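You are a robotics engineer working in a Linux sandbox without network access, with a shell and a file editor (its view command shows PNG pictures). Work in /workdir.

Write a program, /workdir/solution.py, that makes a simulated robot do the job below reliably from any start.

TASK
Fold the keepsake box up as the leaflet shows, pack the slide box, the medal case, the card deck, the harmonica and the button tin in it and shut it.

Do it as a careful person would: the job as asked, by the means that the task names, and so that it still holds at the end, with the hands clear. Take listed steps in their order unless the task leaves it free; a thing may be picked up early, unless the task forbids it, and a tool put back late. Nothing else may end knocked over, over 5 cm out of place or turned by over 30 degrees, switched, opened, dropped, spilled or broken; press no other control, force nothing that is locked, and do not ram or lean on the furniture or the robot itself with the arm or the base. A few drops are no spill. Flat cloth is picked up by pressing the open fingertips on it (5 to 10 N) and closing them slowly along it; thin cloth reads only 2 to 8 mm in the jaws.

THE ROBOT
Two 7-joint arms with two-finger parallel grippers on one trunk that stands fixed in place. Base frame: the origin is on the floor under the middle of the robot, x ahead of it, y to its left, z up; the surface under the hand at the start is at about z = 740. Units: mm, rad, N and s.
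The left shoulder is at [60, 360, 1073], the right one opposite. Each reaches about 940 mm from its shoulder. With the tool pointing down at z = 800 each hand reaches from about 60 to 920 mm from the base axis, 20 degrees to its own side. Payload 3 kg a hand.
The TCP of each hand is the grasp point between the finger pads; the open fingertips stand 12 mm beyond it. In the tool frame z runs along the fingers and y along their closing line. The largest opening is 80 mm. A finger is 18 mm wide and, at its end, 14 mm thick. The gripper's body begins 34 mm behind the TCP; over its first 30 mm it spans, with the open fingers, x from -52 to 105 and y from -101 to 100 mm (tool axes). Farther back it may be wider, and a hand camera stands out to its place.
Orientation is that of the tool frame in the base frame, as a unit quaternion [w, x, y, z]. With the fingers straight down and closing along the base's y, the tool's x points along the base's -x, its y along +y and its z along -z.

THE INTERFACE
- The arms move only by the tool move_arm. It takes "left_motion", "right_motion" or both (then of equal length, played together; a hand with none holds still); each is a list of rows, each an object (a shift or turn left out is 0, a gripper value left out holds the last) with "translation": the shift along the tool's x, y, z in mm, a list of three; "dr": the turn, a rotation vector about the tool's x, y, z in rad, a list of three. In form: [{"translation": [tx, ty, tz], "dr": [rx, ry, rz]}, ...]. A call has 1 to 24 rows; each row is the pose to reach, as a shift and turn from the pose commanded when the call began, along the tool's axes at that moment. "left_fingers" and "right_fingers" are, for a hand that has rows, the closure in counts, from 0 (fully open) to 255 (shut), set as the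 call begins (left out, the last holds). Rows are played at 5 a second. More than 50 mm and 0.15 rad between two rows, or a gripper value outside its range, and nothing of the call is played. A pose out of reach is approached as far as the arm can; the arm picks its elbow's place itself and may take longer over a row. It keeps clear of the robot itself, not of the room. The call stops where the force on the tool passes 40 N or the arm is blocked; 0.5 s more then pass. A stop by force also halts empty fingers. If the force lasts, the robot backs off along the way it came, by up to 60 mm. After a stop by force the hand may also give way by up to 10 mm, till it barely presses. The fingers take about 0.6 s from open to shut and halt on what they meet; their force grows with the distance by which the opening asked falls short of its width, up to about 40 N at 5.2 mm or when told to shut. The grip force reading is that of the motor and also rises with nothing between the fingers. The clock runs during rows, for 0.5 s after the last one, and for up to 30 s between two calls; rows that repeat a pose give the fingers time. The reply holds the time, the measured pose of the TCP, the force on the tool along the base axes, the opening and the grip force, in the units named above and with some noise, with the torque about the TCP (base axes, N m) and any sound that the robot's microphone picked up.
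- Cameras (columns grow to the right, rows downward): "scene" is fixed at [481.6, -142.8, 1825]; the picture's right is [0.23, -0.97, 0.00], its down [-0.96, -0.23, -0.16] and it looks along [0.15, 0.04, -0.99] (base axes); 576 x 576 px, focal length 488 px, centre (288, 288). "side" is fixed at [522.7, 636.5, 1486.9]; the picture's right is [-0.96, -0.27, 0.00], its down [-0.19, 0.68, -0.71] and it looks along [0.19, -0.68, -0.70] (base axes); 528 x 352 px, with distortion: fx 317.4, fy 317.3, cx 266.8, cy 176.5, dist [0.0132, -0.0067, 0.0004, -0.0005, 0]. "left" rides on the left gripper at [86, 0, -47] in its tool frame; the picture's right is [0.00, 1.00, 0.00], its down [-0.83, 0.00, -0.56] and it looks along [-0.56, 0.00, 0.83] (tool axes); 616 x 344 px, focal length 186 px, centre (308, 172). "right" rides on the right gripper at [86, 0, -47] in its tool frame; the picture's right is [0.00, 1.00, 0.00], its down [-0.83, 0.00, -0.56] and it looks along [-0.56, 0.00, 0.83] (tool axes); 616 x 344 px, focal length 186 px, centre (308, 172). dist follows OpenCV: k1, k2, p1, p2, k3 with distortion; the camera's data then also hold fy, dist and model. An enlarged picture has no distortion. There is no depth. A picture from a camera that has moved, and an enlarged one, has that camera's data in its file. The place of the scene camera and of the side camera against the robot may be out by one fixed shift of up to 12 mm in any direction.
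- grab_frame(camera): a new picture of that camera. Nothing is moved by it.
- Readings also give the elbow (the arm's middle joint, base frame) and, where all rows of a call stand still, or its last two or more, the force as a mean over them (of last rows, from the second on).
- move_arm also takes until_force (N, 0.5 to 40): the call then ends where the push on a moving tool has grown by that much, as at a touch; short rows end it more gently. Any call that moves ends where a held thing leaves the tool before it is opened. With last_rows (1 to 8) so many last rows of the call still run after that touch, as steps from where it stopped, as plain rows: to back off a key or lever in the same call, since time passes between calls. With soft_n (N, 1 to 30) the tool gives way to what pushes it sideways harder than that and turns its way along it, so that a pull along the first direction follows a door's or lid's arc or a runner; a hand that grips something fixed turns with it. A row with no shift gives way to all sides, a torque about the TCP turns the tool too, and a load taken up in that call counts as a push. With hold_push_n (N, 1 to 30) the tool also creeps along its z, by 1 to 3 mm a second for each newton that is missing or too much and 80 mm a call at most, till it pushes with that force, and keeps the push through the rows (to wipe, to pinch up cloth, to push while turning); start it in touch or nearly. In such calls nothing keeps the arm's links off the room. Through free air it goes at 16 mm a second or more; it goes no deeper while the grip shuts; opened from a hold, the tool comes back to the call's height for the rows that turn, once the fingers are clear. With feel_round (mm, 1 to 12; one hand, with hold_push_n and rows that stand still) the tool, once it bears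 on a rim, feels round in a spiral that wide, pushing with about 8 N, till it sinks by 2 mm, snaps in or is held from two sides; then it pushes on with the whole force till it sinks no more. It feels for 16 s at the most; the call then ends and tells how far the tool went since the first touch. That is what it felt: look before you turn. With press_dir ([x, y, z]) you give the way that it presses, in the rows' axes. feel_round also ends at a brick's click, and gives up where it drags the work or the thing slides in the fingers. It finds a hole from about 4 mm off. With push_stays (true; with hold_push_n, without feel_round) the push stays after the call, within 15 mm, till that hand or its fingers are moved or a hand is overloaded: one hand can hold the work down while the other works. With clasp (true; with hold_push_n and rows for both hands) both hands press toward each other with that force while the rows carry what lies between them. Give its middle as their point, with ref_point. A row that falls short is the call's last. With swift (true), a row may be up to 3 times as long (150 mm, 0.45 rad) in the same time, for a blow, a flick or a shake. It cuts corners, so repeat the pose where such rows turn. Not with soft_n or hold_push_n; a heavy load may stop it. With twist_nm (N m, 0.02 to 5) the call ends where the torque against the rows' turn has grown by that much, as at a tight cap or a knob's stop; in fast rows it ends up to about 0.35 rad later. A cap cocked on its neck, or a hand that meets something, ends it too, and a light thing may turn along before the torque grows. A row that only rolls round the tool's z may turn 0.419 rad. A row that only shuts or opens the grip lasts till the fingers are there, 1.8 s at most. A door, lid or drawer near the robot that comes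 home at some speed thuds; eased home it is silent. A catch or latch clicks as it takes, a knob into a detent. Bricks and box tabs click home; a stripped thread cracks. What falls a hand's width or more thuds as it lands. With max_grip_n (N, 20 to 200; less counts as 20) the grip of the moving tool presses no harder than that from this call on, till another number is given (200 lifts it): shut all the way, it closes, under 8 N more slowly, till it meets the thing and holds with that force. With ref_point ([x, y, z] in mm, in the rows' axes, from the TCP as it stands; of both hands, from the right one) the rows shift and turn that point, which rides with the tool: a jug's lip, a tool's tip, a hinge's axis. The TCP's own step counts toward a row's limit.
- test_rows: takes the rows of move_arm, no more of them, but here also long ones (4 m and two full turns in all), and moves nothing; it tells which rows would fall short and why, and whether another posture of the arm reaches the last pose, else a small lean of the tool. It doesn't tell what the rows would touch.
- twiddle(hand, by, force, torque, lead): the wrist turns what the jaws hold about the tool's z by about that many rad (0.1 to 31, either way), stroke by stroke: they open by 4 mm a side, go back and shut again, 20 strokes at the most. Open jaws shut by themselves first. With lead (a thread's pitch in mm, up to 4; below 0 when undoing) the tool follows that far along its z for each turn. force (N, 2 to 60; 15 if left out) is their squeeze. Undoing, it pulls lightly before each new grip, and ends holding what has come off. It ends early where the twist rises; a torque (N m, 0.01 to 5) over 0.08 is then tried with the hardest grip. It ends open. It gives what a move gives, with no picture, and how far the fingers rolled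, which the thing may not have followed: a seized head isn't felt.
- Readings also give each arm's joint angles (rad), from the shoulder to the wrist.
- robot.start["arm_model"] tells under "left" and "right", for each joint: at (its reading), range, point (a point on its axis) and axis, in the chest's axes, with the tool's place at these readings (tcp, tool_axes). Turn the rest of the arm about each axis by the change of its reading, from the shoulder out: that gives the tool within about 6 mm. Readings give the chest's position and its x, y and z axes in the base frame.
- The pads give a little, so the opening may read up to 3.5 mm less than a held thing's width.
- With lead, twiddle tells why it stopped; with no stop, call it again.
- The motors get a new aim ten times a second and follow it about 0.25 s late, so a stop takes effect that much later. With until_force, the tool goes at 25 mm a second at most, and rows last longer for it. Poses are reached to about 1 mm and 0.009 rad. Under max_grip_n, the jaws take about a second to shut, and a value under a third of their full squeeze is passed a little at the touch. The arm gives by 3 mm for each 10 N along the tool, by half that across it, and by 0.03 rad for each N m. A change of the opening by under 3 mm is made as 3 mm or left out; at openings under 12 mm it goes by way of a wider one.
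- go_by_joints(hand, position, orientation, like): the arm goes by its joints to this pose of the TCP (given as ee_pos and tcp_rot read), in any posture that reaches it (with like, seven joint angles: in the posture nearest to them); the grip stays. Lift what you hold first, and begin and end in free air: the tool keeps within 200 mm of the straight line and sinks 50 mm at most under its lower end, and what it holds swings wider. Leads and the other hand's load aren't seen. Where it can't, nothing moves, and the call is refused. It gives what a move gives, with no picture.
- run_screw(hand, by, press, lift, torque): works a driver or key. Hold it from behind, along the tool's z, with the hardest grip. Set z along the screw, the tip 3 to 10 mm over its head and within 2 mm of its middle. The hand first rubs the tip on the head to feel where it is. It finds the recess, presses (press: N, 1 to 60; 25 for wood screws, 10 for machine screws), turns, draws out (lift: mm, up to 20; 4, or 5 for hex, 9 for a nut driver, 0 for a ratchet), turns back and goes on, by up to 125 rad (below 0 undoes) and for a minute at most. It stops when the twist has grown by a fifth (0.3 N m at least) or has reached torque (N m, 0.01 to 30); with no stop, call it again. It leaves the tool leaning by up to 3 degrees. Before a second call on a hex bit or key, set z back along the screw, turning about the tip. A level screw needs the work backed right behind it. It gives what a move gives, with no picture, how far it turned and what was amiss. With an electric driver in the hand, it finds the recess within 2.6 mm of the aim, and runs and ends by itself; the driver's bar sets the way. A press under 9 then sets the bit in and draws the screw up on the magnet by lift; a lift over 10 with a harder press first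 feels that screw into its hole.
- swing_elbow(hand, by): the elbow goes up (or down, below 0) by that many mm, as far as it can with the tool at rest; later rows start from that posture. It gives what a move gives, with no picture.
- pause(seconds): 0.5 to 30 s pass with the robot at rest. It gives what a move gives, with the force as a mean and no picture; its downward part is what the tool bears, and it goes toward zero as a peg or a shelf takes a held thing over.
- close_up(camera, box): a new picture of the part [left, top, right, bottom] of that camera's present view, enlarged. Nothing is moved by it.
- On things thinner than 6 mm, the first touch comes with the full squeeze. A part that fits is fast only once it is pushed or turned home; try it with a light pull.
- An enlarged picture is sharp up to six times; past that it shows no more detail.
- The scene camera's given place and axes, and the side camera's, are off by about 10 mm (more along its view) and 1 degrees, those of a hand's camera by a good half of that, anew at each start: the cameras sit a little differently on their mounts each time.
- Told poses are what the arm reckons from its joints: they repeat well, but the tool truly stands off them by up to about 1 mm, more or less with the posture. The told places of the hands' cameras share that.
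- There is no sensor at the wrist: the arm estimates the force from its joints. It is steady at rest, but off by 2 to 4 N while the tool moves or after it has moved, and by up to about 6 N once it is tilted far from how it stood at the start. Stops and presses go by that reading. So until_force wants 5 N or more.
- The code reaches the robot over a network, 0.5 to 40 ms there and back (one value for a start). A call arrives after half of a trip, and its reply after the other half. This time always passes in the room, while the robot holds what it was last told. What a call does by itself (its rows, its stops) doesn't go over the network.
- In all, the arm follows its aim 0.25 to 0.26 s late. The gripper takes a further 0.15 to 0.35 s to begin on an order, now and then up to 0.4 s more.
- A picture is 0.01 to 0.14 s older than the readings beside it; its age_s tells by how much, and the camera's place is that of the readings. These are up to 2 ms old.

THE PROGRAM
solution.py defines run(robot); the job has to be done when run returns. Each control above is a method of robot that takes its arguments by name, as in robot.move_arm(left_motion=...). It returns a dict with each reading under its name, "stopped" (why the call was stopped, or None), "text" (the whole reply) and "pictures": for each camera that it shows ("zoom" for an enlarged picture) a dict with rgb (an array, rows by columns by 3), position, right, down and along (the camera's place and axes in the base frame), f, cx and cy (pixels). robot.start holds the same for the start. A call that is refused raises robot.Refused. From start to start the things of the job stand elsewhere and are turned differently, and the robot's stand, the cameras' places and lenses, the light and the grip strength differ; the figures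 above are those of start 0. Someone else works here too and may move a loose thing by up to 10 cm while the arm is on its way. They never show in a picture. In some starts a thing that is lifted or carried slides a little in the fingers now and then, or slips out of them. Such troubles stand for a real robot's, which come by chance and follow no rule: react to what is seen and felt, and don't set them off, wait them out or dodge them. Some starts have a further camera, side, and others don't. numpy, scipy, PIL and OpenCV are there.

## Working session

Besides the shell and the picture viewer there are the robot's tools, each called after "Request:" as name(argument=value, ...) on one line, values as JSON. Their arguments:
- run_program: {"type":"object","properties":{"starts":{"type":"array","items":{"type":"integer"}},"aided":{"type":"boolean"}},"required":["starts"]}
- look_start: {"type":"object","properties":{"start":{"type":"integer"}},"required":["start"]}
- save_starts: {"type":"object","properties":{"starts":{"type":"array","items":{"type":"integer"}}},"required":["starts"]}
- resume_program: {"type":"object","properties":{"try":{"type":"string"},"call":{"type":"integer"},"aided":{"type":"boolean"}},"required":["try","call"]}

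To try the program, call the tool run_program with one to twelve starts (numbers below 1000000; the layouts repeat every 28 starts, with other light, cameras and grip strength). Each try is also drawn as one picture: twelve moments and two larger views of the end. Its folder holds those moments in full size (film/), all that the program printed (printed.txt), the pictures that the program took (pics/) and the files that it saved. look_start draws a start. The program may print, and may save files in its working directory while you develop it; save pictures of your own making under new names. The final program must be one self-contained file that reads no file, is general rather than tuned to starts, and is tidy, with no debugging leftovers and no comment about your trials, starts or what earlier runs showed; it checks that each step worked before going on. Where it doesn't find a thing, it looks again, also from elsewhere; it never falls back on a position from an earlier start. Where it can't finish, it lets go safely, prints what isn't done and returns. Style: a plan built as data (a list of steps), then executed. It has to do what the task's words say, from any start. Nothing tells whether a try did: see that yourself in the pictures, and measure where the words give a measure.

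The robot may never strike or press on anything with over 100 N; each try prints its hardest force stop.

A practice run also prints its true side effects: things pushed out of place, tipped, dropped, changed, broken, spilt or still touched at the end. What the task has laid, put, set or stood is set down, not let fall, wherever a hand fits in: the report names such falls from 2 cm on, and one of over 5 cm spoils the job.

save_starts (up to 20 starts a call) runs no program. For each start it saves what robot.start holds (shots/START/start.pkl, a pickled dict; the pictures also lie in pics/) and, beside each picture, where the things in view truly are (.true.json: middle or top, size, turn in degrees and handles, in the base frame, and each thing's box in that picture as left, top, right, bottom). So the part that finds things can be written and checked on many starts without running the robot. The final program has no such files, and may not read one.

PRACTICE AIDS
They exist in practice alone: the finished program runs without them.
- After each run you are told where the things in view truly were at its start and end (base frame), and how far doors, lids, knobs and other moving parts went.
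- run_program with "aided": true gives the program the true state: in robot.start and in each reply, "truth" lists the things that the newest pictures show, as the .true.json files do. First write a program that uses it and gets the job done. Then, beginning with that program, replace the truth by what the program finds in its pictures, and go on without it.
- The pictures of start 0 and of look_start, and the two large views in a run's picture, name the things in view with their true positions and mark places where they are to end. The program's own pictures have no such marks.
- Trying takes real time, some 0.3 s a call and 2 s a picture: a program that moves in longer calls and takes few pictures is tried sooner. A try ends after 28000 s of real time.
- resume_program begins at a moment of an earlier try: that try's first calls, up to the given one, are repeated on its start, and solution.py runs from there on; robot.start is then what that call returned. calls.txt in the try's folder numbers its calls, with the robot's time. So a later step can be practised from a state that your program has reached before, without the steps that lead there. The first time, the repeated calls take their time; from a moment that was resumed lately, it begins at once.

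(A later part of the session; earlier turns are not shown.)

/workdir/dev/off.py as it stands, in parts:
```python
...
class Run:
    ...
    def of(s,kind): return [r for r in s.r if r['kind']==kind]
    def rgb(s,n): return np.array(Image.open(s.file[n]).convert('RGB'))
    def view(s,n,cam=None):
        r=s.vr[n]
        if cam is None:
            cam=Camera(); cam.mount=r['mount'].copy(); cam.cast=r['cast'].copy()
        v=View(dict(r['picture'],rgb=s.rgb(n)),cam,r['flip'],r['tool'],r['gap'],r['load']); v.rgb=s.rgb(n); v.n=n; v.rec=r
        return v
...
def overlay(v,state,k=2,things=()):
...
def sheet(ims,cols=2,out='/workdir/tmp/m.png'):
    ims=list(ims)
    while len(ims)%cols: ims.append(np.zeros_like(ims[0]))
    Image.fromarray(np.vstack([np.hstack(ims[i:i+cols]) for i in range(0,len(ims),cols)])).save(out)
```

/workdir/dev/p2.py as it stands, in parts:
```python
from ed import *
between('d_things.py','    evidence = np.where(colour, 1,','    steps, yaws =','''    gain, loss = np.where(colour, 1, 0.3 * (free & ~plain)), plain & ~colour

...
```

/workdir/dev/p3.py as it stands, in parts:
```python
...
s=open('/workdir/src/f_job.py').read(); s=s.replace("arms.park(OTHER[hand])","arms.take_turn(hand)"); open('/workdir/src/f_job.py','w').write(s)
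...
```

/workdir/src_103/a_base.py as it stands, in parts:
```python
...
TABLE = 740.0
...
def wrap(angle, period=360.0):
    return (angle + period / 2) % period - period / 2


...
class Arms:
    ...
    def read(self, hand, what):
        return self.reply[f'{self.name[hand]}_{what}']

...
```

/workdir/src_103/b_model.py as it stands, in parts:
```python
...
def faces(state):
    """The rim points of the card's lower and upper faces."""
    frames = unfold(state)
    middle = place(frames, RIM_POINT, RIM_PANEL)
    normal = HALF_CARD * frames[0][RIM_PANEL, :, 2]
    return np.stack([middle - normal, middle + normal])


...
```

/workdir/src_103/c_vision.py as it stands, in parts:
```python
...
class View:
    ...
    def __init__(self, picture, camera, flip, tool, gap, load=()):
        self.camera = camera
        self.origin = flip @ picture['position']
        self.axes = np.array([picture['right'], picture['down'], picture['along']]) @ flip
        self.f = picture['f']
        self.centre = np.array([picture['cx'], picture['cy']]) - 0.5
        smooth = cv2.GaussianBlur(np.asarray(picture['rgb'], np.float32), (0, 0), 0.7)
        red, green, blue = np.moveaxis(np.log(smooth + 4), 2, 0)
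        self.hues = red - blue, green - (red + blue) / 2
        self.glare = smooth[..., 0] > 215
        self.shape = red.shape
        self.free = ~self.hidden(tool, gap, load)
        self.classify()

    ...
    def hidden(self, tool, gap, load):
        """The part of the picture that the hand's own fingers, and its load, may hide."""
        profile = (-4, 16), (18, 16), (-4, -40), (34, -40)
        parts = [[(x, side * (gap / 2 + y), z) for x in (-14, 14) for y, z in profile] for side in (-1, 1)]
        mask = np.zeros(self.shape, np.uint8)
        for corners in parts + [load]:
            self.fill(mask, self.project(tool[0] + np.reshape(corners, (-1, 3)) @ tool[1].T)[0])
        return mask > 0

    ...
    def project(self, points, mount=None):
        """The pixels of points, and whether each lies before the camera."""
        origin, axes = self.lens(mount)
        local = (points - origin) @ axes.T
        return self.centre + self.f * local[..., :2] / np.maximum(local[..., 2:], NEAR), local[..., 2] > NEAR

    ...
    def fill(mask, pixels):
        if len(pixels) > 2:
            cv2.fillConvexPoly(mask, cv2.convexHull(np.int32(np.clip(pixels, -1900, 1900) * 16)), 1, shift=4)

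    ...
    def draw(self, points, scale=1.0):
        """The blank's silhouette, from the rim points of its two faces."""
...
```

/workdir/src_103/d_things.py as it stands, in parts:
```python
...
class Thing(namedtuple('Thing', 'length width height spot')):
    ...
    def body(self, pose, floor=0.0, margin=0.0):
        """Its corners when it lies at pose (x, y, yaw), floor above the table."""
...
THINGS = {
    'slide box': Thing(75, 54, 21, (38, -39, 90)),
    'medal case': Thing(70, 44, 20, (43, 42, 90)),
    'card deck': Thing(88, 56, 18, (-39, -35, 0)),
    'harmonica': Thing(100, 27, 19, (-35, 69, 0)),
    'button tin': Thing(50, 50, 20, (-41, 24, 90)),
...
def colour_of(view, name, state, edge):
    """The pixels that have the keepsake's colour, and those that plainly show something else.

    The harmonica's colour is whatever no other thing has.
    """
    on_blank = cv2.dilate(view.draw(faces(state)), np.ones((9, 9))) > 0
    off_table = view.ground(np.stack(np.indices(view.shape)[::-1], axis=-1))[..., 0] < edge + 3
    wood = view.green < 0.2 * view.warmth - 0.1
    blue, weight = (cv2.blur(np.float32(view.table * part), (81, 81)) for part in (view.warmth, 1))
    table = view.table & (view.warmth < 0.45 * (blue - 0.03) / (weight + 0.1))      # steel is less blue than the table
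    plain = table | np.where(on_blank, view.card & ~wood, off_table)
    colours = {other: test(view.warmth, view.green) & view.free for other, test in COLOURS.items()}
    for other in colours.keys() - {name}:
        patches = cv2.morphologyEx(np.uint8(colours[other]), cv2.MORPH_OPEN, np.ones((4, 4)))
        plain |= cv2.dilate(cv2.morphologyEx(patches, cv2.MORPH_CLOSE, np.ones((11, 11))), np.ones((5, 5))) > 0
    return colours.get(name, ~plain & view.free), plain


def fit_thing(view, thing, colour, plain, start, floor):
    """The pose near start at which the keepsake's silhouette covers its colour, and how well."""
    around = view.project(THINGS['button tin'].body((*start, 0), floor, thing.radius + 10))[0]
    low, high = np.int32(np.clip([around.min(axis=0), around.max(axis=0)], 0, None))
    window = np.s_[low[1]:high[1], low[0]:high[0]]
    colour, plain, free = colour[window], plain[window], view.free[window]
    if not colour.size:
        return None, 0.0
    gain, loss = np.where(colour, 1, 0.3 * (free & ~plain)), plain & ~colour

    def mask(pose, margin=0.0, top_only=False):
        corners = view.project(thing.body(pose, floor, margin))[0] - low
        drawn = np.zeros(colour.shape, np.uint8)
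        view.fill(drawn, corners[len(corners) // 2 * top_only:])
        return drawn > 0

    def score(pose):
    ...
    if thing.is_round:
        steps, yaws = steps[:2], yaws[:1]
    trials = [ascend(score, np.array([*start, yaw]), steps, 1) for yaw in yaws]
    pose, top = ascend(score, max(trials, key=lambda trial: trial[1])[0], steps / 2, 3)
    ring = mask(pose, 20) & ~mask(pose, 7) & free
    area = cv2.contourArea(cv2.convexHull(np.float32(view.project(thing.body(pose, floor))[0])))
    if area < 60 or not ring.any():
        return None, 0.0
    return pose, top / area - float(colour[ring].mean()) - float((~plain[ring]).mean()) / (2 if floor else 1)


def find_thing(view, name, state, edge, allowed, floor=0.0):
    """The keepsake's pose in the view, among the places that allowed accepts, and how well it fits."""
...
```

```bash
cd /workdir; cat src/[a-g]_*.py > solution.py; cd dev; grep -E "measure|tuned|found|GAVE" ../runs/105_start14/log.txt | cut -c1-200; echo; for s in 14 19 42 47 70 75 126 127 128 129 130 131; do echo "== $s"; awk '/STEP 4 /{p=1} /STEP 5 /{p=0} p' ../runs/105_start$s/log.txt | grep sight | cut -c1-130; done
```

```text
#6 6s   found [0.48] at 682 -117 13.2 err 14.2 -0.7 0.2 | 
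#25 30s   tuned left [0.99, 0.99, 0.99] at 668 -117 13.5 err -0.1 -0.8 0.5 |  mount [-0.74, -6.4, -7.51, -0.97, -0.03, 0.31] cast [0.01, -0.03] gain 3.63
#45 55s   tuned right [0.97, 0.98, 0.98] at 668 -116 13.4 err -0.5 -0.2 0.4 |  mount [-1.65, 9.04, -17.84, -0.22, -0.4, 0.25] cast [-0.03, -0.03] gain 4.04
#97 126s   measure ok [0.99] 0.0s at 668 -117 13.5 err -0.1 -0.7 0.5 | 
#121 161s   measure ok [0.66, 0.47, 0.44, 0.66, 0.47, 0.44, 0.66, 0.47, 0.44] 0.5s at 668 -116 13.5 err -0.5 -0.2 0.5 | 
#148 190s   measure ok [0.66, 0.48, 0.46, 0.66, 0.48, 0.46, 0.66, 0.48, 0.46] 0.6s at 668 -116 13.8 err -0.5 -0.8 -0.2 | NS=6/6
#185 240s   measure FAILED [0.59, 0.58, 0.5, 0.53, 0.45] 0.6s at 668 -116 13.8 err 3.5 1.2 -0.2 | NS=6/27
#189 246s   measure ok [1.0, 0.6, 0.6] 0.1s at 664 -117 14.1 err -0.9 -0.1 0.1 | NS=26/27
#195 253s   measure FAILED [0.59, 0.59, 0.59] 0.4s at 664 -117 14.1 err -0.9 -0.1 0.1 | NS=26/27
#199 259s   measure ok [0.99, 0.63, 0.64] 0.1s at 664 -117 14.1 err -1.1 -0.5 0.1 | NS=26/27
#205 266s   measure FAILED [0.6, 0.6, 0.6] 0.4s at 664 -117 14.1 err -1.1 -0.5 0.1 | NS=26/27
#209 272s   measure ok [1.0, 1.0, 0.66] 0.1s at 664 -117 14.1 err -1.1 -0.2 0.1 | NS=26/27
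#215 279s   measure FAILED [0.59, 0.59, 0.59] 0.4s at 664 -117 14.1 err -1.1 -0.2 0.1 | NS=26/27
#219 284s   measure ok [0.99, 0.67, 0.67] 0.1s at 664 -117 14.1 err -1.0 -0.5 0.1 | NS=26/27
#225 292s   measure FAILED [0.59, 0.59, 0.59] 0.4s at 664 -117 14.1 err -1.0 -0.5 0.1 | NS=26/27
#229 297s   measure ok [0.99, 0.67, 0.67] 0.1s at 664 -117 14.1 err -1.0 -0.4 0.1 | NS=26/27
#229 297s GAVE UP the blank is lost from sight

== 14
#56 69s   sight slide box ok [596.5 375.5   9. ] err [-0.5 -0.5  0. ] [0.96]
#59 73s   sight medal case ok [706.7 365.5 105. ] err [-0.3  0.5  0. ] [0.86]
#64 80s   sight card deck ok [ 540.9 -476.7  130.5] err [-1.1  0.3  0.5] [0.9]
#67 83s   sight harmonica ok [ 778.6 -371.6   -4.5] err [-1.4  1.4 -0.5] [0.64]
#70 85s   sight button tin ok [ 844.2 -484.2    0. ] err [ -0.8  -0.2 -66. ] [0.75]
== 19
#56 65s   sight slide box ok [632.7 572.6 -66.8] err [-0.3 -0.4 -0.8] [0.97]
#59 69s   sight medal case ok [644.7 448.5  -9. ] err [-0.3  0.5  0. ] [0.77]
#64 75s   sight card deck ok [ 587.2 -383.6   51. ] err [-1.8  1.4  0. ] [0.95]
#67 78s   sight harmonica ok [ 888.3 -252.5   66.8] err [-0.7 -0.5  0.8] [0.73]
#70 80s   sight button tin FAILED [ 733.6 -322.9    0. ] err [  0.6  -0.9 -41. ] [0.36]
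== 42
#56 67s   sight slide box ok [597.2 375.9   9. ] err [ 0.2 -0.1  0. ] [0.99]
#59 71s   sight medal case ok [707.7 365.6 105. ] err [0.7 0.6 0. ] [0.87]
#64 78s   sight card deck ok [ 542.9 -478.1  130.5] err [ 0.9 -1.1  0.5] [0.98]
#67 81s   sight harmonica FAILED [ 784.4 -371.9    0.8] err [4.4 1.1 4.8] [0.08]
#70 84s   sight button tin FAILED [ 845.3 -485.     0. ] err [  0.3  -1.  -66. ] [0.4]
== 47
#56 66s   sight slide box ok [632.4 573.3 -66. ] err [-0.6  0.3  0. ] [0.98]
#59 70s   sight medal case ok [645.3 448.3  -9. ] err [0.3 0.3 0. ] [0.89]
#64 76s   sight card deck ok [ 588.  -383.6   51. ] err [-1.   1.4  0. ] [0.99]
#67 79s   sight harmonica ok [ 888.7 -251.4   66. ] err [-0.3  0.6  0. ] [0.87]
#70 82s   sight button tin ok [ 732.5 -320.5    0. ] err [ -0.5   1.5 -41. ] [0.96]
== 70
#56 65s   sight slide box ok [596.1 374.9   9. ] err [-0.9 -1.1  0. ] [0.98]
#59 69s   sight medal case ok [707.1 365.1 105. ] err [0.1 0.1 0. ] [0.9]
#64 75s   sight card deck ok [ 542.  -477.8  130.5] err [ 0.  -0.8  0.5] [0.97]
#67 79s   sight harmonica ok [ 777.3 -372.    -4.5] err [-2.7  1.  -0.5] [0.99]
#70 82s   sight button tin ok [ 844.5 -484.9    0. ] err [ -0.5  -0.9 -66. ] [0.94]
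== 75
#56 67s   sight slide box ok [633.  574.2 -66. ] err [-0.   1.2  0. ] [0.97]
#59 70s   sight medal case ok [646.3 448.5  -9. ] err [1.3 0.5 0. ] [0.85]
#64 77s   sight card deck ok [ 588.5 -384.8   51. ] err [-0.5  0.2  0. ] [0.97]
#67 80s   sight harmonica ok [ 889.5 -251.3   67.5] err [0.5 0.7 1.5] [0.85]
#70 82s   sight button tin ok [ 732.5 -321.3    0. ] err [ -0.5   0.7 -41. ] [0.8]
== 126
#56 66s   sight slide box ok [596.6 376.    9. ] err [-0.4 -0.   0. ] [0.98]
#59 70s   sight medal case ok [706.5 366.5 105. ] err [-0.5  1.5  0. ] [0.87]
#64 76s   sight card deck ok [ 540.5 -477.5  130.5] err [-1.5 -0.5  0.5] [1.0]
#67 80s   sight harmonica ok [ 777.3 -373.2   -4.5] err [-2.7 -0.2 -0.5] [0.99]
#70 82s   sight button tin ok [ 843.8 -485.3    0. ] err [ -1.2  -1.3 -66. ] [0.99]
== 127
#56 66s   sight slide box ok [531.  534.5  41.2] err [0.  0.5 0.2] [0.96]
#59 69s   sight medal case ok [771.4 550.7  57. ] err [0.4 0.7 1. ] [0.87]
#64 78s   sight card deck ok [ 522.1 -268.1   85.5] err [ 0.1 -0.1  0.5] [0.96]
#67 80s   sight harmonica ok [ 659.8 -384.1   82.5] err [-0.2 -2.1  0.5] [0.99]
#70 84s   sight button tin ok [ 883.3 -272.5    0. ] err [  0.3  -0.5 -12. ] [0.92]
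== 128
#56 67s   sight slide box ok [753.1 427.1  48. ] err [-0.9  0.1  0. ] [0.96]
#59 70s   sight medal case ok [924.9 352.5  -0.8] err [-2.1  1.5  1.2] [0.86]
#64 77s   sight card deck ok [ 557.8 -491.    23.2] err [-2.2 -0.   0.2] [0.96]
#67 81s   sight harmonica ok [ 729.8 -438.    87. ] err [-1.2 -2.   0. ] [0.99]
#70 85s   sight button tin ok [ 824.1 -320.8    0. ] err [-0.9  0.2 69. ] [0.95]
== 129
#56 68s   sight slide box ok [758.3 425.1   3. ] err [0.3 0.1 1. ] [0.98]
#59 72s   sight medal case ok [803.1 548.2 124.5] err [0.1 0.2 0.5] [0.91]
#64 79s   sight card deck ok [ 570.9 -394.6   29.2] err [-1.1  0.4  0.2] [0.94]
#67 83s   sight harmonica ok [ 782.5 -346.1  -54. ] err [-0.5  1.9  0. ] [0.99]
#70 86s   sight button tin ok [ 644.2 -268.2    0. ] err [ 0.2  0.8 52. ] [0.94]
== 130
#56 65s   sight slide box ok [622.2 404.1  60. ] err [-0.8  0.1  0. ] [0.95]
#59 68s   sight medal case ok [735.7 318.2  72. ] err [-0.3  0.2 -1. ] [0.84]
#64 76s   sight card deck ok [ 668.2 -475.9  -85.5] err [ 0.2 -0.9  0.5] [0.97]
#67 80s   sight harmonica ok [ 852.9 -393.3  -22.5] err [-2.1  0.7 -0.5] [0.93]
#70 82s   sight button tin ok [ 874.6 -294.3    0. ] err [ 0.6 -0.3  3. ] [0.93]
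== 131
#56 68s   sight slide box ok [633.  572.8 -66. ] err [-0.  -0.2  0. ] [0.97]
#59 71s   sight medal case ok [644.8 447.8  -9. ] err [-0.2 -0.2  0. ] [0.88]
#64 78s   sight card deck ok [ 586.9 -383.9   51. ] err [-2.1  1.1  0. ] [0.96]
#67 80s   sight harmonica ok [ 887.6 -249.6   66. ] err [-1.4  2.4  0. ] [0.87]
#70 83s   sight button tin ok [ 731.3 -320.5    0. ] err [ -1.7   1.5 -41. ] [0.96]
```

```bash
cd /workdir/dev; cat > /workdir/tmp/a.py <<'EOF'
from off import *
r=Run('105_start14')
m=[s for s in r.of('measure') if s['n']==195][0]
ims=[]
for n in m['views']:
    v=r.view(n)
    ims.append(overlay(v,m['prior'],k=1 if 0 else 2))
    c=np.zeros((*v.shape,3),np.uint8); c[v.card]=(220,180,100); c[v.table]=(80,120,220); c[~v.free]=(60,60,60)
    ims.append(cv2.resize(c,None,fx=2,fy=2,interpolation=cv2.INTER_NEAREST))
sheet([cv2.resize(i,None,fx=.7,fy=.7,interpolation=cv2.INTER_AREA) for i in ims])
EOF
PYTHONPATH=. python3 /workdir/tmp/a.py
```

```text
Traceback (most recent call last):
  File "/workdir/tmp/a.py", line 1, in <module>
    from off import *
  File "/workdir/dev/off.py", line 3, in <module>
    import numpy as np,cv2
ModuleNotFoundError: No module named 'cv2'
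```

View /workdir/tmp/m.png

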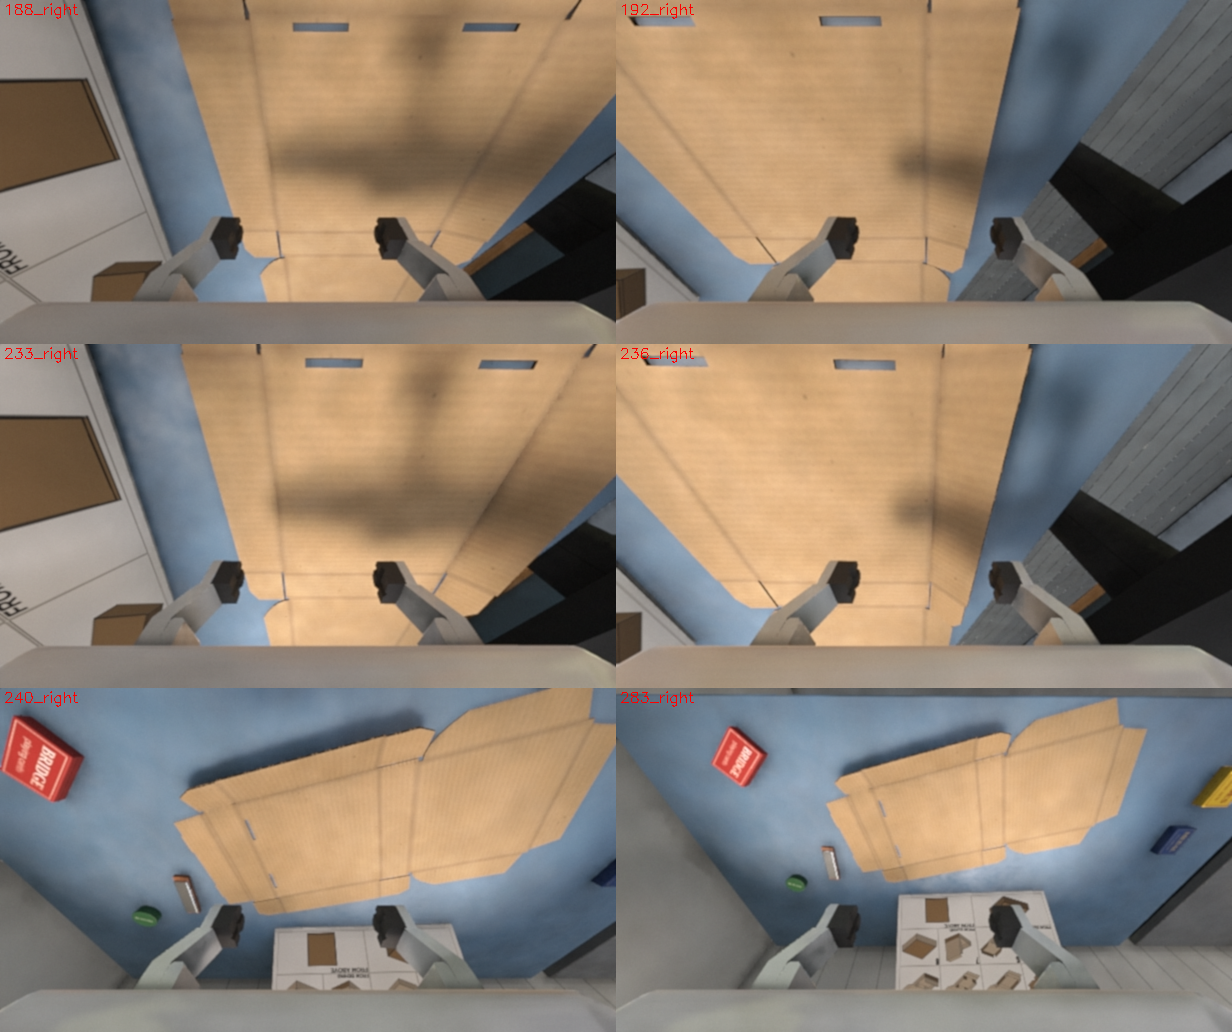

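```bash
cd /workdir/dev; cat > r.sh <<'EOF'
#!/bin/bash
# r.sh SCRIPT [args]: run a script with dev on the path
cd /workdir/dev; PYTHONPATH=/workdir/dev:$PYTHONPATH python3 "$@"
EOF
chmod +x r.sh; ./r.sh /workdir/tmp/a.py
```

```text
(no output)
```

View /workdir/tmp/m.png

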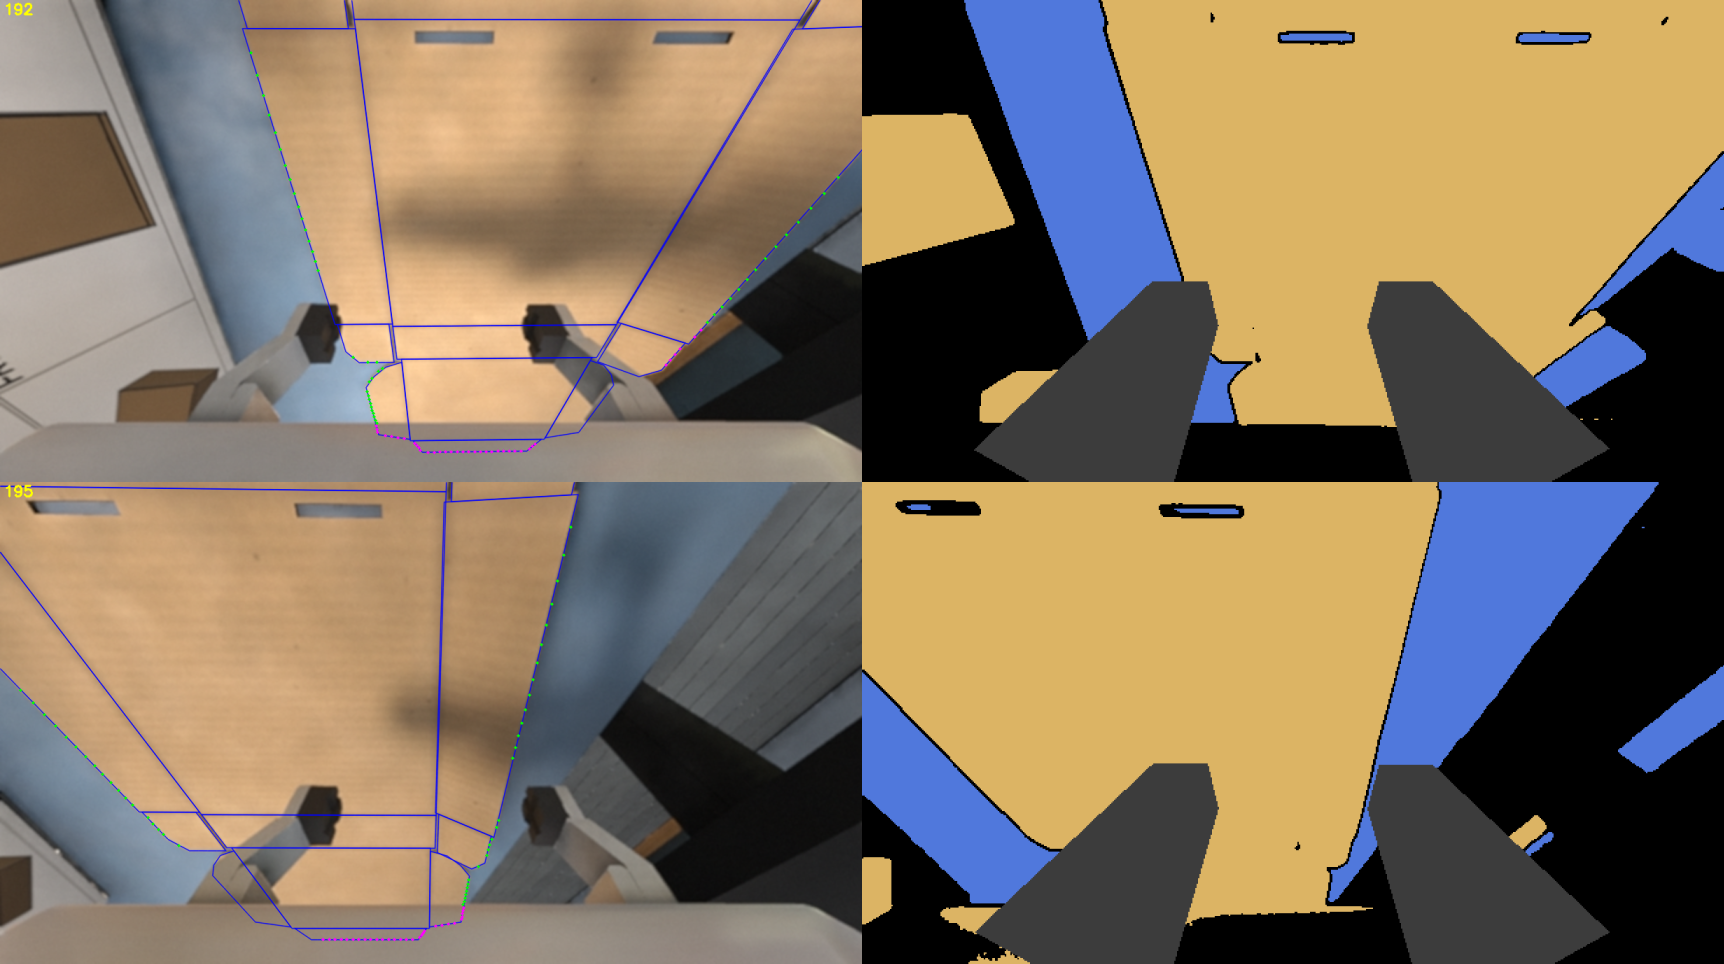

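```bash
cd /workdir; cp -r src src_104; python3 - <<'EOF'
import re
p='src/c_vision.py'; s=open(p).read()
old='''        """The part of the picture that the hand's own fingers, and its load, may hide."""
        profile = (-4, 16), (18, 16), (-4, -40), (34, -40)
        parts = [[(x, side * (gap / 2 + y), z) for x in (-14, 14) for y, z in profile] for side in (-1, 1)]
        mask = np.zeros(self.shape, np.uint8)
        for corners in parts + [load]:
'''
new='''        """The part of the picture that the hand's own fingers and palm, and its load, may hide."""
        profile = (-4, 16), (18, 16), (-4, -40), (34, -40)
        fingers = [[(x, side * (gap / 2 + y), z) for x in (-14, 14) for y, z in profile] for side in (-1, 1)]
        palm = [(18, y, z) for y in (-105, 105) for z in (-37, -70)]
        mask = np.zeros(self.shape, np.uint8)
        for corners in (*fingers, palm, load):
'''
assert old in s; open(p,'w').write(s.replace(old,new))
EOF
cd dev; python3 remeasure.py 105_start14
cat > /workdir/tmp/a.py <<'EOF'
from off import *
ims=[]
for run,n in (('105_start19',70),('105_start42',67),('105_start42',70),('105_start14',67)):
    r=Run(run); s=[s for s in r.of('sight') if s['n']==n][0]
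    v=r.view(s['views'][0]); edge=[x for x in r.of('step') if x['number']==4][0]['job']['edge']
    col,plain=colour_of(v,s['name'],s['state'],edge)
    c=np.zeros((*v.shape,3),np.uint8); c[plain]=(80,120,220); c[col]=(255,255,0); c[~v.free]=(60,60,60)
    p=v.project(np.array([*s['true'][:2],750]))[0].astype(int)
    w=np.s_[max(0,p[1]-70):max(0,p[1]-70)+140,p[0]-100:p[0]+100]
    ims+=[cv2.resize(v.rgb[w],(600,420),interpolation=cv2.INTER_CUBIC),cv2.resize(c[w],(600,420),interpolation=cv2.INTER_NEAREST)]
    print(run,n,v.camera.mount,v.camera.cast)
sheet([cv2.resize(i,None,fx=.7,fy=.7,interpolation=cv2.INTER_AREA) for i in ims],4)
EOF
./r.sh /workdir/tmp/a.py
```

```text
105_start14 n=13 mean [0.84, 0.34, 0.18]
105_start19 70 [-4.2  0.7 -1.3 -0.2  0.3  0.2] [-0. -0.]
105_start42 67 [ 3.7  3.8  0.1 -0.3  0.4  0.3] [-0.1 -0. ]
105_start42 70 [ 3.7  3.8  0.1 -0.3  0.4  0.3] [-0.1 -0. ]
105_start14 67 [ -1.6   9.  -17.8  -0.2  -0.4   0.3] [-0. -0.]
```

View /workdir/tmp/m.png

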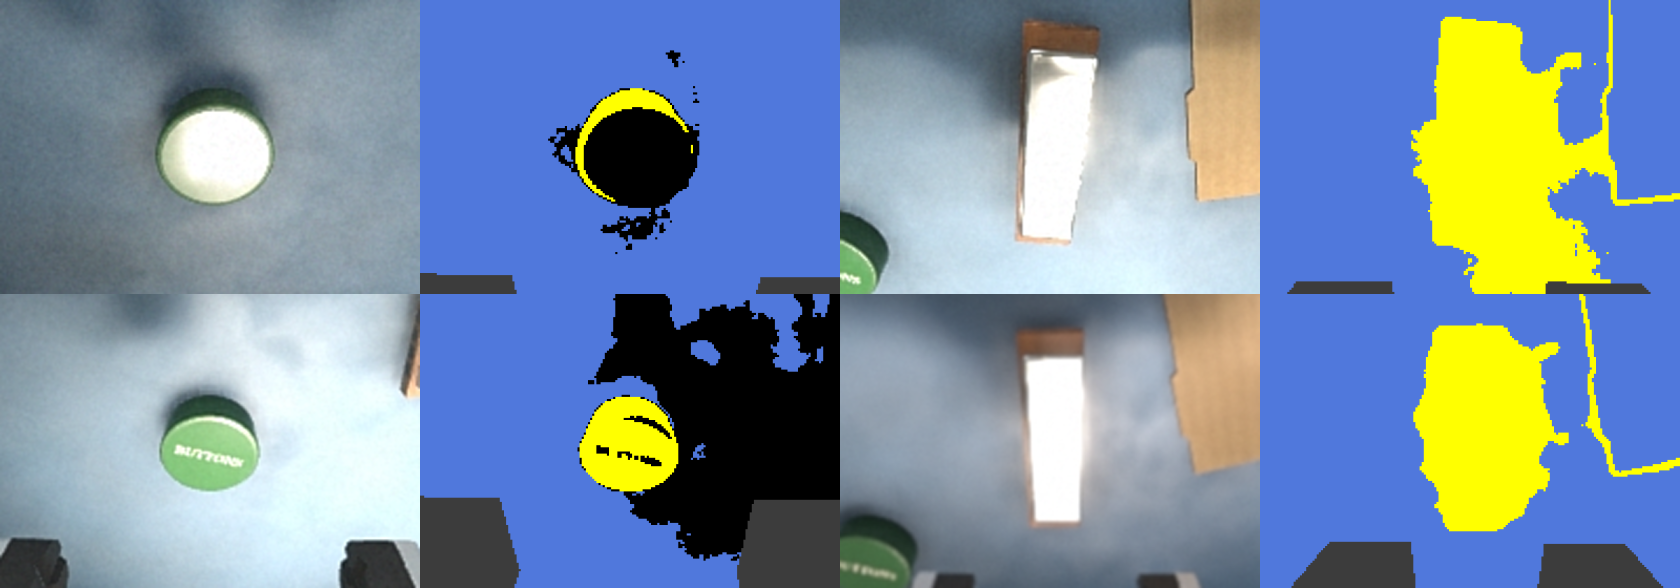

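```bash
cd /workdir/dev; ls; ls ../runs | sed 's/_start.*//' | sort | uniq -c | tail -20; du -sh ../runs; nproc; cat resight.py 2>/dev/null
```

```text
b.sh
clr.py
e1.py
e10.py
e11.py
e12.py
e13.py
e14.py
e15.py
e16.py
e17.py
e18.py
e19.py
e2.py
e20.py
e21.py
e22.py
e23.py
e24.py
e25.py
e26.py
e27.py
e28.py
e29.py
e3.py
e30.py
e31.py
e4.py
e5.py
e6.py
e7.py
e8.py
e9.py
ed.py
elb.py
elbow.py
ext.py
fold.py
front.py
harm.py
hov.py
inhand.py
jumps.py
kin.py
last.sh
lg.sh
lib.py
lidlog.py
lidreach.py
mk.py
mock.py
mont.py
off.py
p1.py
p2.py
p3.py
p4.py
post.py
r.sh
remeasure.py
resight.py
resight2.py
sh.py
slope.py
swingclr.py
tabs.py
tk.py
trace.py
wrap.py
x1.py
      1 086
      6 087
     10 088
      1 089
     10 090
      1 091
      1 092
      1 093
      1 094
      1 095
      1 096
     12 097
      1 098
      1 099
     12 100
      1 101
     12 102
     12 103
     12 104
     12 105
5.0G	../runs
2
import sys
from off import *
for run in sys.argv[1:]:
  r=Run(run); edge=[s for s in r.of('step')][-1]['job']['edge']
  out=[]
  for s in r.of('sight'):
    best=(None,0,0)
    for n in s['views']:
        v=r.view(n)
        al=(lambda p:edge<p[0]<1050 and abs(p[1])<720) if len(s['views'])>1 or np.isnan(s['true'][0]) else (lambda p:np.linalg.norm(p-s['true'][:2])<130)
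        pose,fit=find_thing(v,s['name'],s['state'],edge,al,s['floor'])
        if fit>best[1]: best=pose,fit
    e=np.r_[best[0][:2]-s['true'][:2],0 if THINGS[s['name']].is_round else wrap(best[0][2]-s['true'][2],180)] if best[0] is not None else np.full(3,99.)
    if s['floor'] or best[1]<0.75 or abs(e).max()>3: print(run,s['n'],s['name'],s['floor'],f'{best[1]:.2f}',e)
```

```bash
cd /workdir/dev; cat > resight3.py <<'EOF'
"""resight3.py TAG PATTERN...: re-score every recorded single-view sighting -> tmp/rs_TAG.pkl"""
import sys
from off import *
from multiprocessing import Pool
def one(run):
    r=Run(run); st=r.of('step'); edge=st[-1]['job']['edge']; out=[]
    for s in r.of('sight'):
        for n in s['views']:
            if n not in r.file: continue
            t=r.vr[n]['things'][s['name']]
            if np.isnan(t[0]): t=s['true']
            v=r.view(n)
            wide=len(s['views'])>1 or s['before'] is None or v.origin[2]>TABLE+230
            if wide: al=lambda p:edge<p[0]<1050 and abs(p[1])<720
            elif s['floor']: al=lambda p:np.linalg.norm(p-s['before'][:2])<160
            else: al=lambda p:np.linalg.norm(p-s['before'][:2])<130
            pose,fit=find_thing(v,s['name'],s['state'],edge,al,s['floor'])
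            e=np.r_[pose[:2]-t[:2],0 if THINGS[s['name']].is_round else wrap(pose[2]-t[2],180)] if pose is not None else np.full(3,np.nan)
            out.append((run,n,s['name'],wide,s['floor'],fit,e))
    return out
if __name__=='__main__':
    runs=[os.path.basename(d) for p in sys.argv[2:] for d in sorted(glob.glob('/workdir/runs/'+p)) if os.path.exists(d+'/rec.pkl')]
    res=sum(Pool(2).map(one,runs),[])
    pickle.dump(res,open(f'/workdir/tmp/rs_{sys.argv[1]}.pkl','wb'))
    for name in THINGS:
        for wide in (0,1):
            R=[x for x in res if x[2]==name and x[3]==wide]
            ok=[x for x in R if x[5]>0.4]; bad=[x for x in ok if abs(x[6][:2]).max()>(15 if wide else 5) or abs(x[6][2])>(15 if wide else 5)]
            print(f'{name:11s} wide={wide} n={len(R)} ok={len(ok)} weak={sum(x[5]<0.6 for x in ok)} wrong={len(bad)}',[(x[0],x[1],round(x[5],2),x[6].round().tolist()) for x in bad][:4])
    print('near failures',[(x[0],x[1],x[2],round(x[5],2)) for x in res if not x[3] and x[5]<=0.5])
EOF
time python3 resight3.py base '097_*' '100_*' '102_*' '103_*' '105_*'
```

```text
slide box   wide=0 n=198 ok=197 weak=7 wrong=0 []
slide box   wide=1 n=128 ok=74 weak=2 wrong=0 []
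medal case  wide=0 n=160 ok=160 weak=0 wrong=0 []
medal case  wide=1 n=124 ok=97 weak=4 wrong=0 []
card deck   wide=0 n=136 ok=136 weak=0 wrong=0 []
card deck   wide=1 n=123 ok=68 weak=5 wrong=0 []
harmonica   wide=0 n=145 ok=139 weak=1 wrong=9 [('100_start56', 1147, 0.81, [-5.0, 4.0, -1.0]), ('100_start58', 1171, 0.86, [-7.0, 1.0, 2.0]), ('100_start63', 1216, 0.88, [6.0, -3.0, 0.0]), ('100_start63', 1238, 0.91, [6.0, -2.0, -0.0])]
harmonica   wide=1 n=138 ok=102 weak=10 wrong=0 []
button tin  wide=0 n=144 ok=142 weak=1 wrong=0 []
button tin  wide=1 n=121 ok=99 weak=5 wrong=0 []
near failures [('100_start63', 1258, 'harmonica', 0.09), ('100_start68', 1478, 'harmonica', 0.38), ('102_start68', 1227, 'harmonica', 0.39), ('102_start84', 1382, 'harmonica', 0.05), ('102_start91', 1259, 'harmonica', 0.24), ('102_start93', 1140, 'slide box', -0.09), ('105_start19', 70, 'button tin', 0.36), ('105_start42', 67, 'harmonica', 0.08), ('105_start42', 70, 'button tin', 0.4)]
real	1m39.722s
user	2m49.372s
sys	0m14.585s
```

```bash
cd /workdir/dev; cat > crops.py <<'EOF'
"""crops.py RUN:N ... -> tmp/m.png : picture crop and classes round the sighted thing"""
import sys
from off import *
ims=[]
for a in sys.argv[1:]:
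    run,n=a.split(':'); n=int(n)
    r=Run(run); s=[s for s in r.of('sight') if n in s['views']][0]
    v=r.view(n); edge=r.of('step')[-1]['job']['edge']
    col,plain=colour_of(v,s['name'],s['state'],edge)
    c=np.zeros((*v.shape,3),np.uint8); c[plain]=(80,120,220); c[col]=(255,255,0); c[~v.free]=(60,60,60)
    t=r.vr[n]['things'][s['name']]
    p=np.clip(v.project(np.array([*(t if not np.isnan(t[0]) else s['before'])[:2],750]))[0].astype(int),[110,80],[500,260])
    w=np.s_[p[1]-80:p[1]+80,p[0]-110:p[0]+110]
    pose,fit=find_thing(v,s['name'],s['state'],edge,lambda p:np.linalg.norm(p-s['before'][:2])<130,s['floor'])
    if pose is not None: cv2.polylines(c,[np.int32(cv2.convexHull(np.float32(v.project(THINGS[s['name']].body(pose,s['floor']))[0])))],True,(255,0,255),1)
    a_=cv2.resize(v.rgb[w],(330,240),interpolation=cv2.INTER_CUBIC); cv2.putText(a_,f'{a} {fit:.2f}',(3,15),0,.5,(255,0,0),1)
    ims+=[a_,cv2.resize(c[w],(330,240),interpolation=cv2.INTER_NEAREST)]
sheet(ims,4)
EOF
python3 crops.py 100_start63:1258 100_start68:1478 102_start68:1227 102_start84:1382 102_start91:1259 102_start93:1140
```

```text
(no output)
```

View /workdir/tmp/m.png

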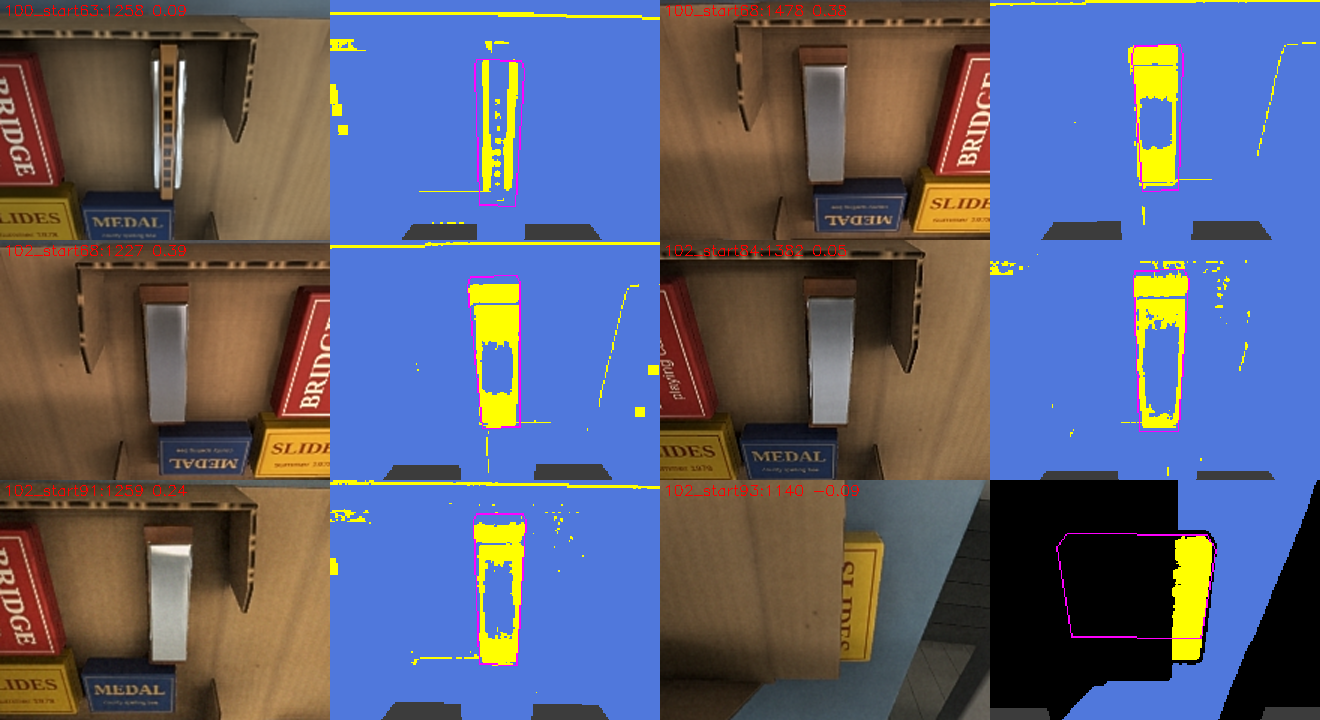

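```bash
cd /workdir; python3 - <<'EOF'
def sub(p,old,new):
    s=open('src/'+p).read(); assert s.count(old)==1,(p,old,s.count(old)); open('src/'+p,'w').write(s.replace(old,new))
sub('d_things.py','''    on_blank = cv2.dilate(view.draw(faces(state)), np.ones((9, 9))) > 0
''','''    silhouette = view.draw(faces(state))
    on_blank, off_blank = (cv2.dilate(part, np.ones((9, 9))) > 0 for part in (silhouette, 1 - silhouette))
''')
sub('d_things.py','''    plain = table | np.where(''','''    plain = table & off_blank | np.where(''')
sub('d_things.py','''    colour, plain, free = colour[window], plain[window], view.free[window]
''','''    colour, plain, free, glare = colour[window], plain[window], view.free[window], view.glare[window]
''')
sub('d_things.py','''np.where(colour, 1, 0.3 * (free & ~plain)), plain & ~colour''','''np.where(colour, 1, (0.3 + 0.4 * glare) * (free & ~plain)), plain & ~colour''')
sub('d_things.py','''    return pose, top / area - float(colour[ring].mean()) - float((~plain[ring]).mean()) / (2 if floor else 1)''',
'''    return pose, float(top / area - colour[ring].mean() - (~plain & ~glare)[ring].mean() / (2 if floor else 1))''')
EOF
cd dev; python3 resight3.py a '097_*' '100_*' '102_*' '103_*' '105_*'; sed -i 's/smooth\[..., 0\] > 215/smooth[..., 0] > 235/' ../src/c_vision.py;  python3 resight3.py b '097_*' '100_*' '102_*' '103_*' '105_*'
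```

```text
slide box   wide=0 n=198 ok=197 weak=7 wrong=0 []
slide box   wide=1 n=128 ok=74 weak=2 wrong=0 []
medal case  wide=0 n=160 ok=160 weak=0 wrong=0 []
medal case  wide=1 n=124 ok=97 weak=4 wrong=0 []
card deck   wide=0 n=136 ok=136 weak=0 wrong=0 []
card deck   wide=1 n=123 ok=68 weak=5 wrong=0 []
harmonica   wide=0 n=145 ok=143 weak=0 wrong=10 [('100_start56', 1147, 0.81, [-5.0, 4.0, -1.0]), ('100_start58', 1171, 0.86, [-7.0, 1.0, 2.0]), ('100_start63', 1216, 0.88, [6.0, -3.0, 0.0]), ('100_start63', 1238, 0.91, [6.0, -2.0, -0.0])]
harmonica   wide=1 n=138 ok=103 weak=9 wrong=0 []
button tin  wide=0 n=144 ok=144 weak=1 wrong=0 []
button tin  wide=1 n=121 ok=99 weak=5 wrong=0 []
near failures [('100_start63', 1258, 'harmonica', 0.09), ('102_start93', 1140, 'slide box', -0.09), ('105_start42', 67, 'harmonica', 0.34)]
slide box   wide=0 n=198 ok=197 weak=7 wrong=0 []
slide box   wide=1 n=128 ok=74 weak=2 wrong=0 []
medal case  wide=0 n=160 ok=160 weak=0 wrong=0 []
medal case  wide=1 n=124 ok=97 weak=4 wrong=0 []
card deck   wide=0 n=136 ok=136 weak=0 wrong=0 []
card deck   wide=1 n=123 ok=68 weak=5 wrong=0 []
harmonica   wide=0 n=145 ok=144 weak=0 wrong=10 [('100_start56', 1147, 0.81, [-5.0, 4.0, -1.0]), ('100_start58', 1171, 0.86, [-7.0, 1.0, 2.0]), ('100_start63', 1216, 0.88, [6.0, -3.0, 0.0]), ('100_start63', 1238, 0.91, [6.0, -2.0, -0.0])]
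harmonica   wide=1 n=138 ok=103 weak=9 wrong=1 [('105_start42', 52, 1.01, [123.0, 244.0, -80.0])]
button tin  wide=0 n=144 ok=144 weak=2 wrong=0 []
button tin  wide=1 n=121 ok=99 weak=5 wrong=0 []
near failures [('100_start63', 1258, 'harmonica', 0.09), ('102_start93', 1140, 'slide box', -0.09)]
```

```bash
cd /workdir/dev; cat > /workdir/tmp/a.py <<'EOF'
from off import *
from multiprocessing import Pool
res=pickle.load(open('/workdir/tmp/rs_b.pkl','rb'))
R=[x for x in res if x[2]=='harmonica' and x[5]>0.4]
def one(run):
    r=Run(run); out=[]
    for x in R:
        if x[0]!=run: continue
        v=r.view(x[1]); t=r.vr[x[1]]['things']['harmonica']
        if np.isnan(t[0]): continue
        m=np.zeros(v.shape,np.uint8); v.fill(m,v.project(THINGS['harmonica'].body(t+x[6],x[4]))[0]); m=(m>0)&v.free
        out.append((run,x[1],x[3],round(x[5],2),int(m.sum()),*[round(float((v.warmth[m]>k).mean()),2) for k in (0.1,0.2,0.3)],round(float(v.glare[m].mean()),2)))
    return out
o=sum(Pool(2).map(one,sorted({x[0] for x in R})),[])
for x in sorted(o,key=lambda x:x[6])[:14]: print(x)
print(np.percentile([x[6] for x in o],[5,25,50,75]).round(2).tolist())
EOF
./r.sh /workdir/tmp/a.py
```

```text
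('102_start89', 52, True, 0.67, 309, 0.45, 0.08, 0.03, 0.0)
('103_start93', 52, True, 1.05, 647, 0.62, 0.11, 0.06, 0.0)
('097_start10', 52, True, 1.03, 875, 0.55, 0.12, 0.07, 0.0)
('100_start68', 50, True, 1.07, 1231, 0.16, 0.12, 0.1, 0.0)
('103_start89', 52, True, 0.64, 302, 0.53, 0.12, 0.06, 0.0)
('105_start129', 52, True, 1.03, 562, 0.4, 0.12, 0.07, 0.0)
('100_start62', 1144, np.False_, 0.98, 4108, 0.45, 0.13, 0.1, 0.49)
('100_start65', 52, True, 0.98, 713, 0.54, 0.13, 0.09, 0.0)
('102_start93', 52, True, 1.05, 657, 0.66, 0.13, 0.09, 0.0)
('105_start14', 67, np.False_, 0.64, 3026, 0.24, 0.13, 0.11, 0.61)
('097_start11', 52, True, 1.02, 699, 0.71, 0.14, 0.09, 0.0)
('097_start3', 66, np.False_, 0.98, 3201, 0.23, 0.14, 0.12, 0.01)
('097_start3', 1114, np.False_, 0.96, 3463, 0.21, 0.14, 0.12, 0.0)
('097_start34', 1175, np.False_, 0.98, 3439, 0.24, 0.14, 0.12, 0.0)
[0.14, 0.18, 0.23, 0.31]
```

```bash
cd /workdir/dev; cat > /workdir/tmp/a.py <<'EOF'
from off import *
r=Run('105_start42'); s=[s for s in r.of('sight') if 52 in s['views'] and s['name']=='harmonica'][0]
v=r.view(52); edge=r.of('step')[-1]['job']['edge']
col,plain=colour_of(v,s['name'],s['state'],edge)
c=np.zeros((*v.shape,3),np.uint8); c[plain]=(80,120,220); c[col]=(255,255,0); c[~v.free]=(60,60,60)
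pose,fit=find_thing(v,'harmonica',s['state'],edge,lambda p:edge<p[0]<1050 and abs(p[1])<720,0)
print(pose,fit)
sheet([overlay(v,None,things=[('harmonica',pose,0)]),cv2.resize(c,None,fx=2,fy=2,interpolation=cv2.INTER_NEAREST)],1)
EOF
./r.sh /workdir/tmp/a.py
```

```text
[ 902.5 -128.7   96. ] 1.0050862998886172
```

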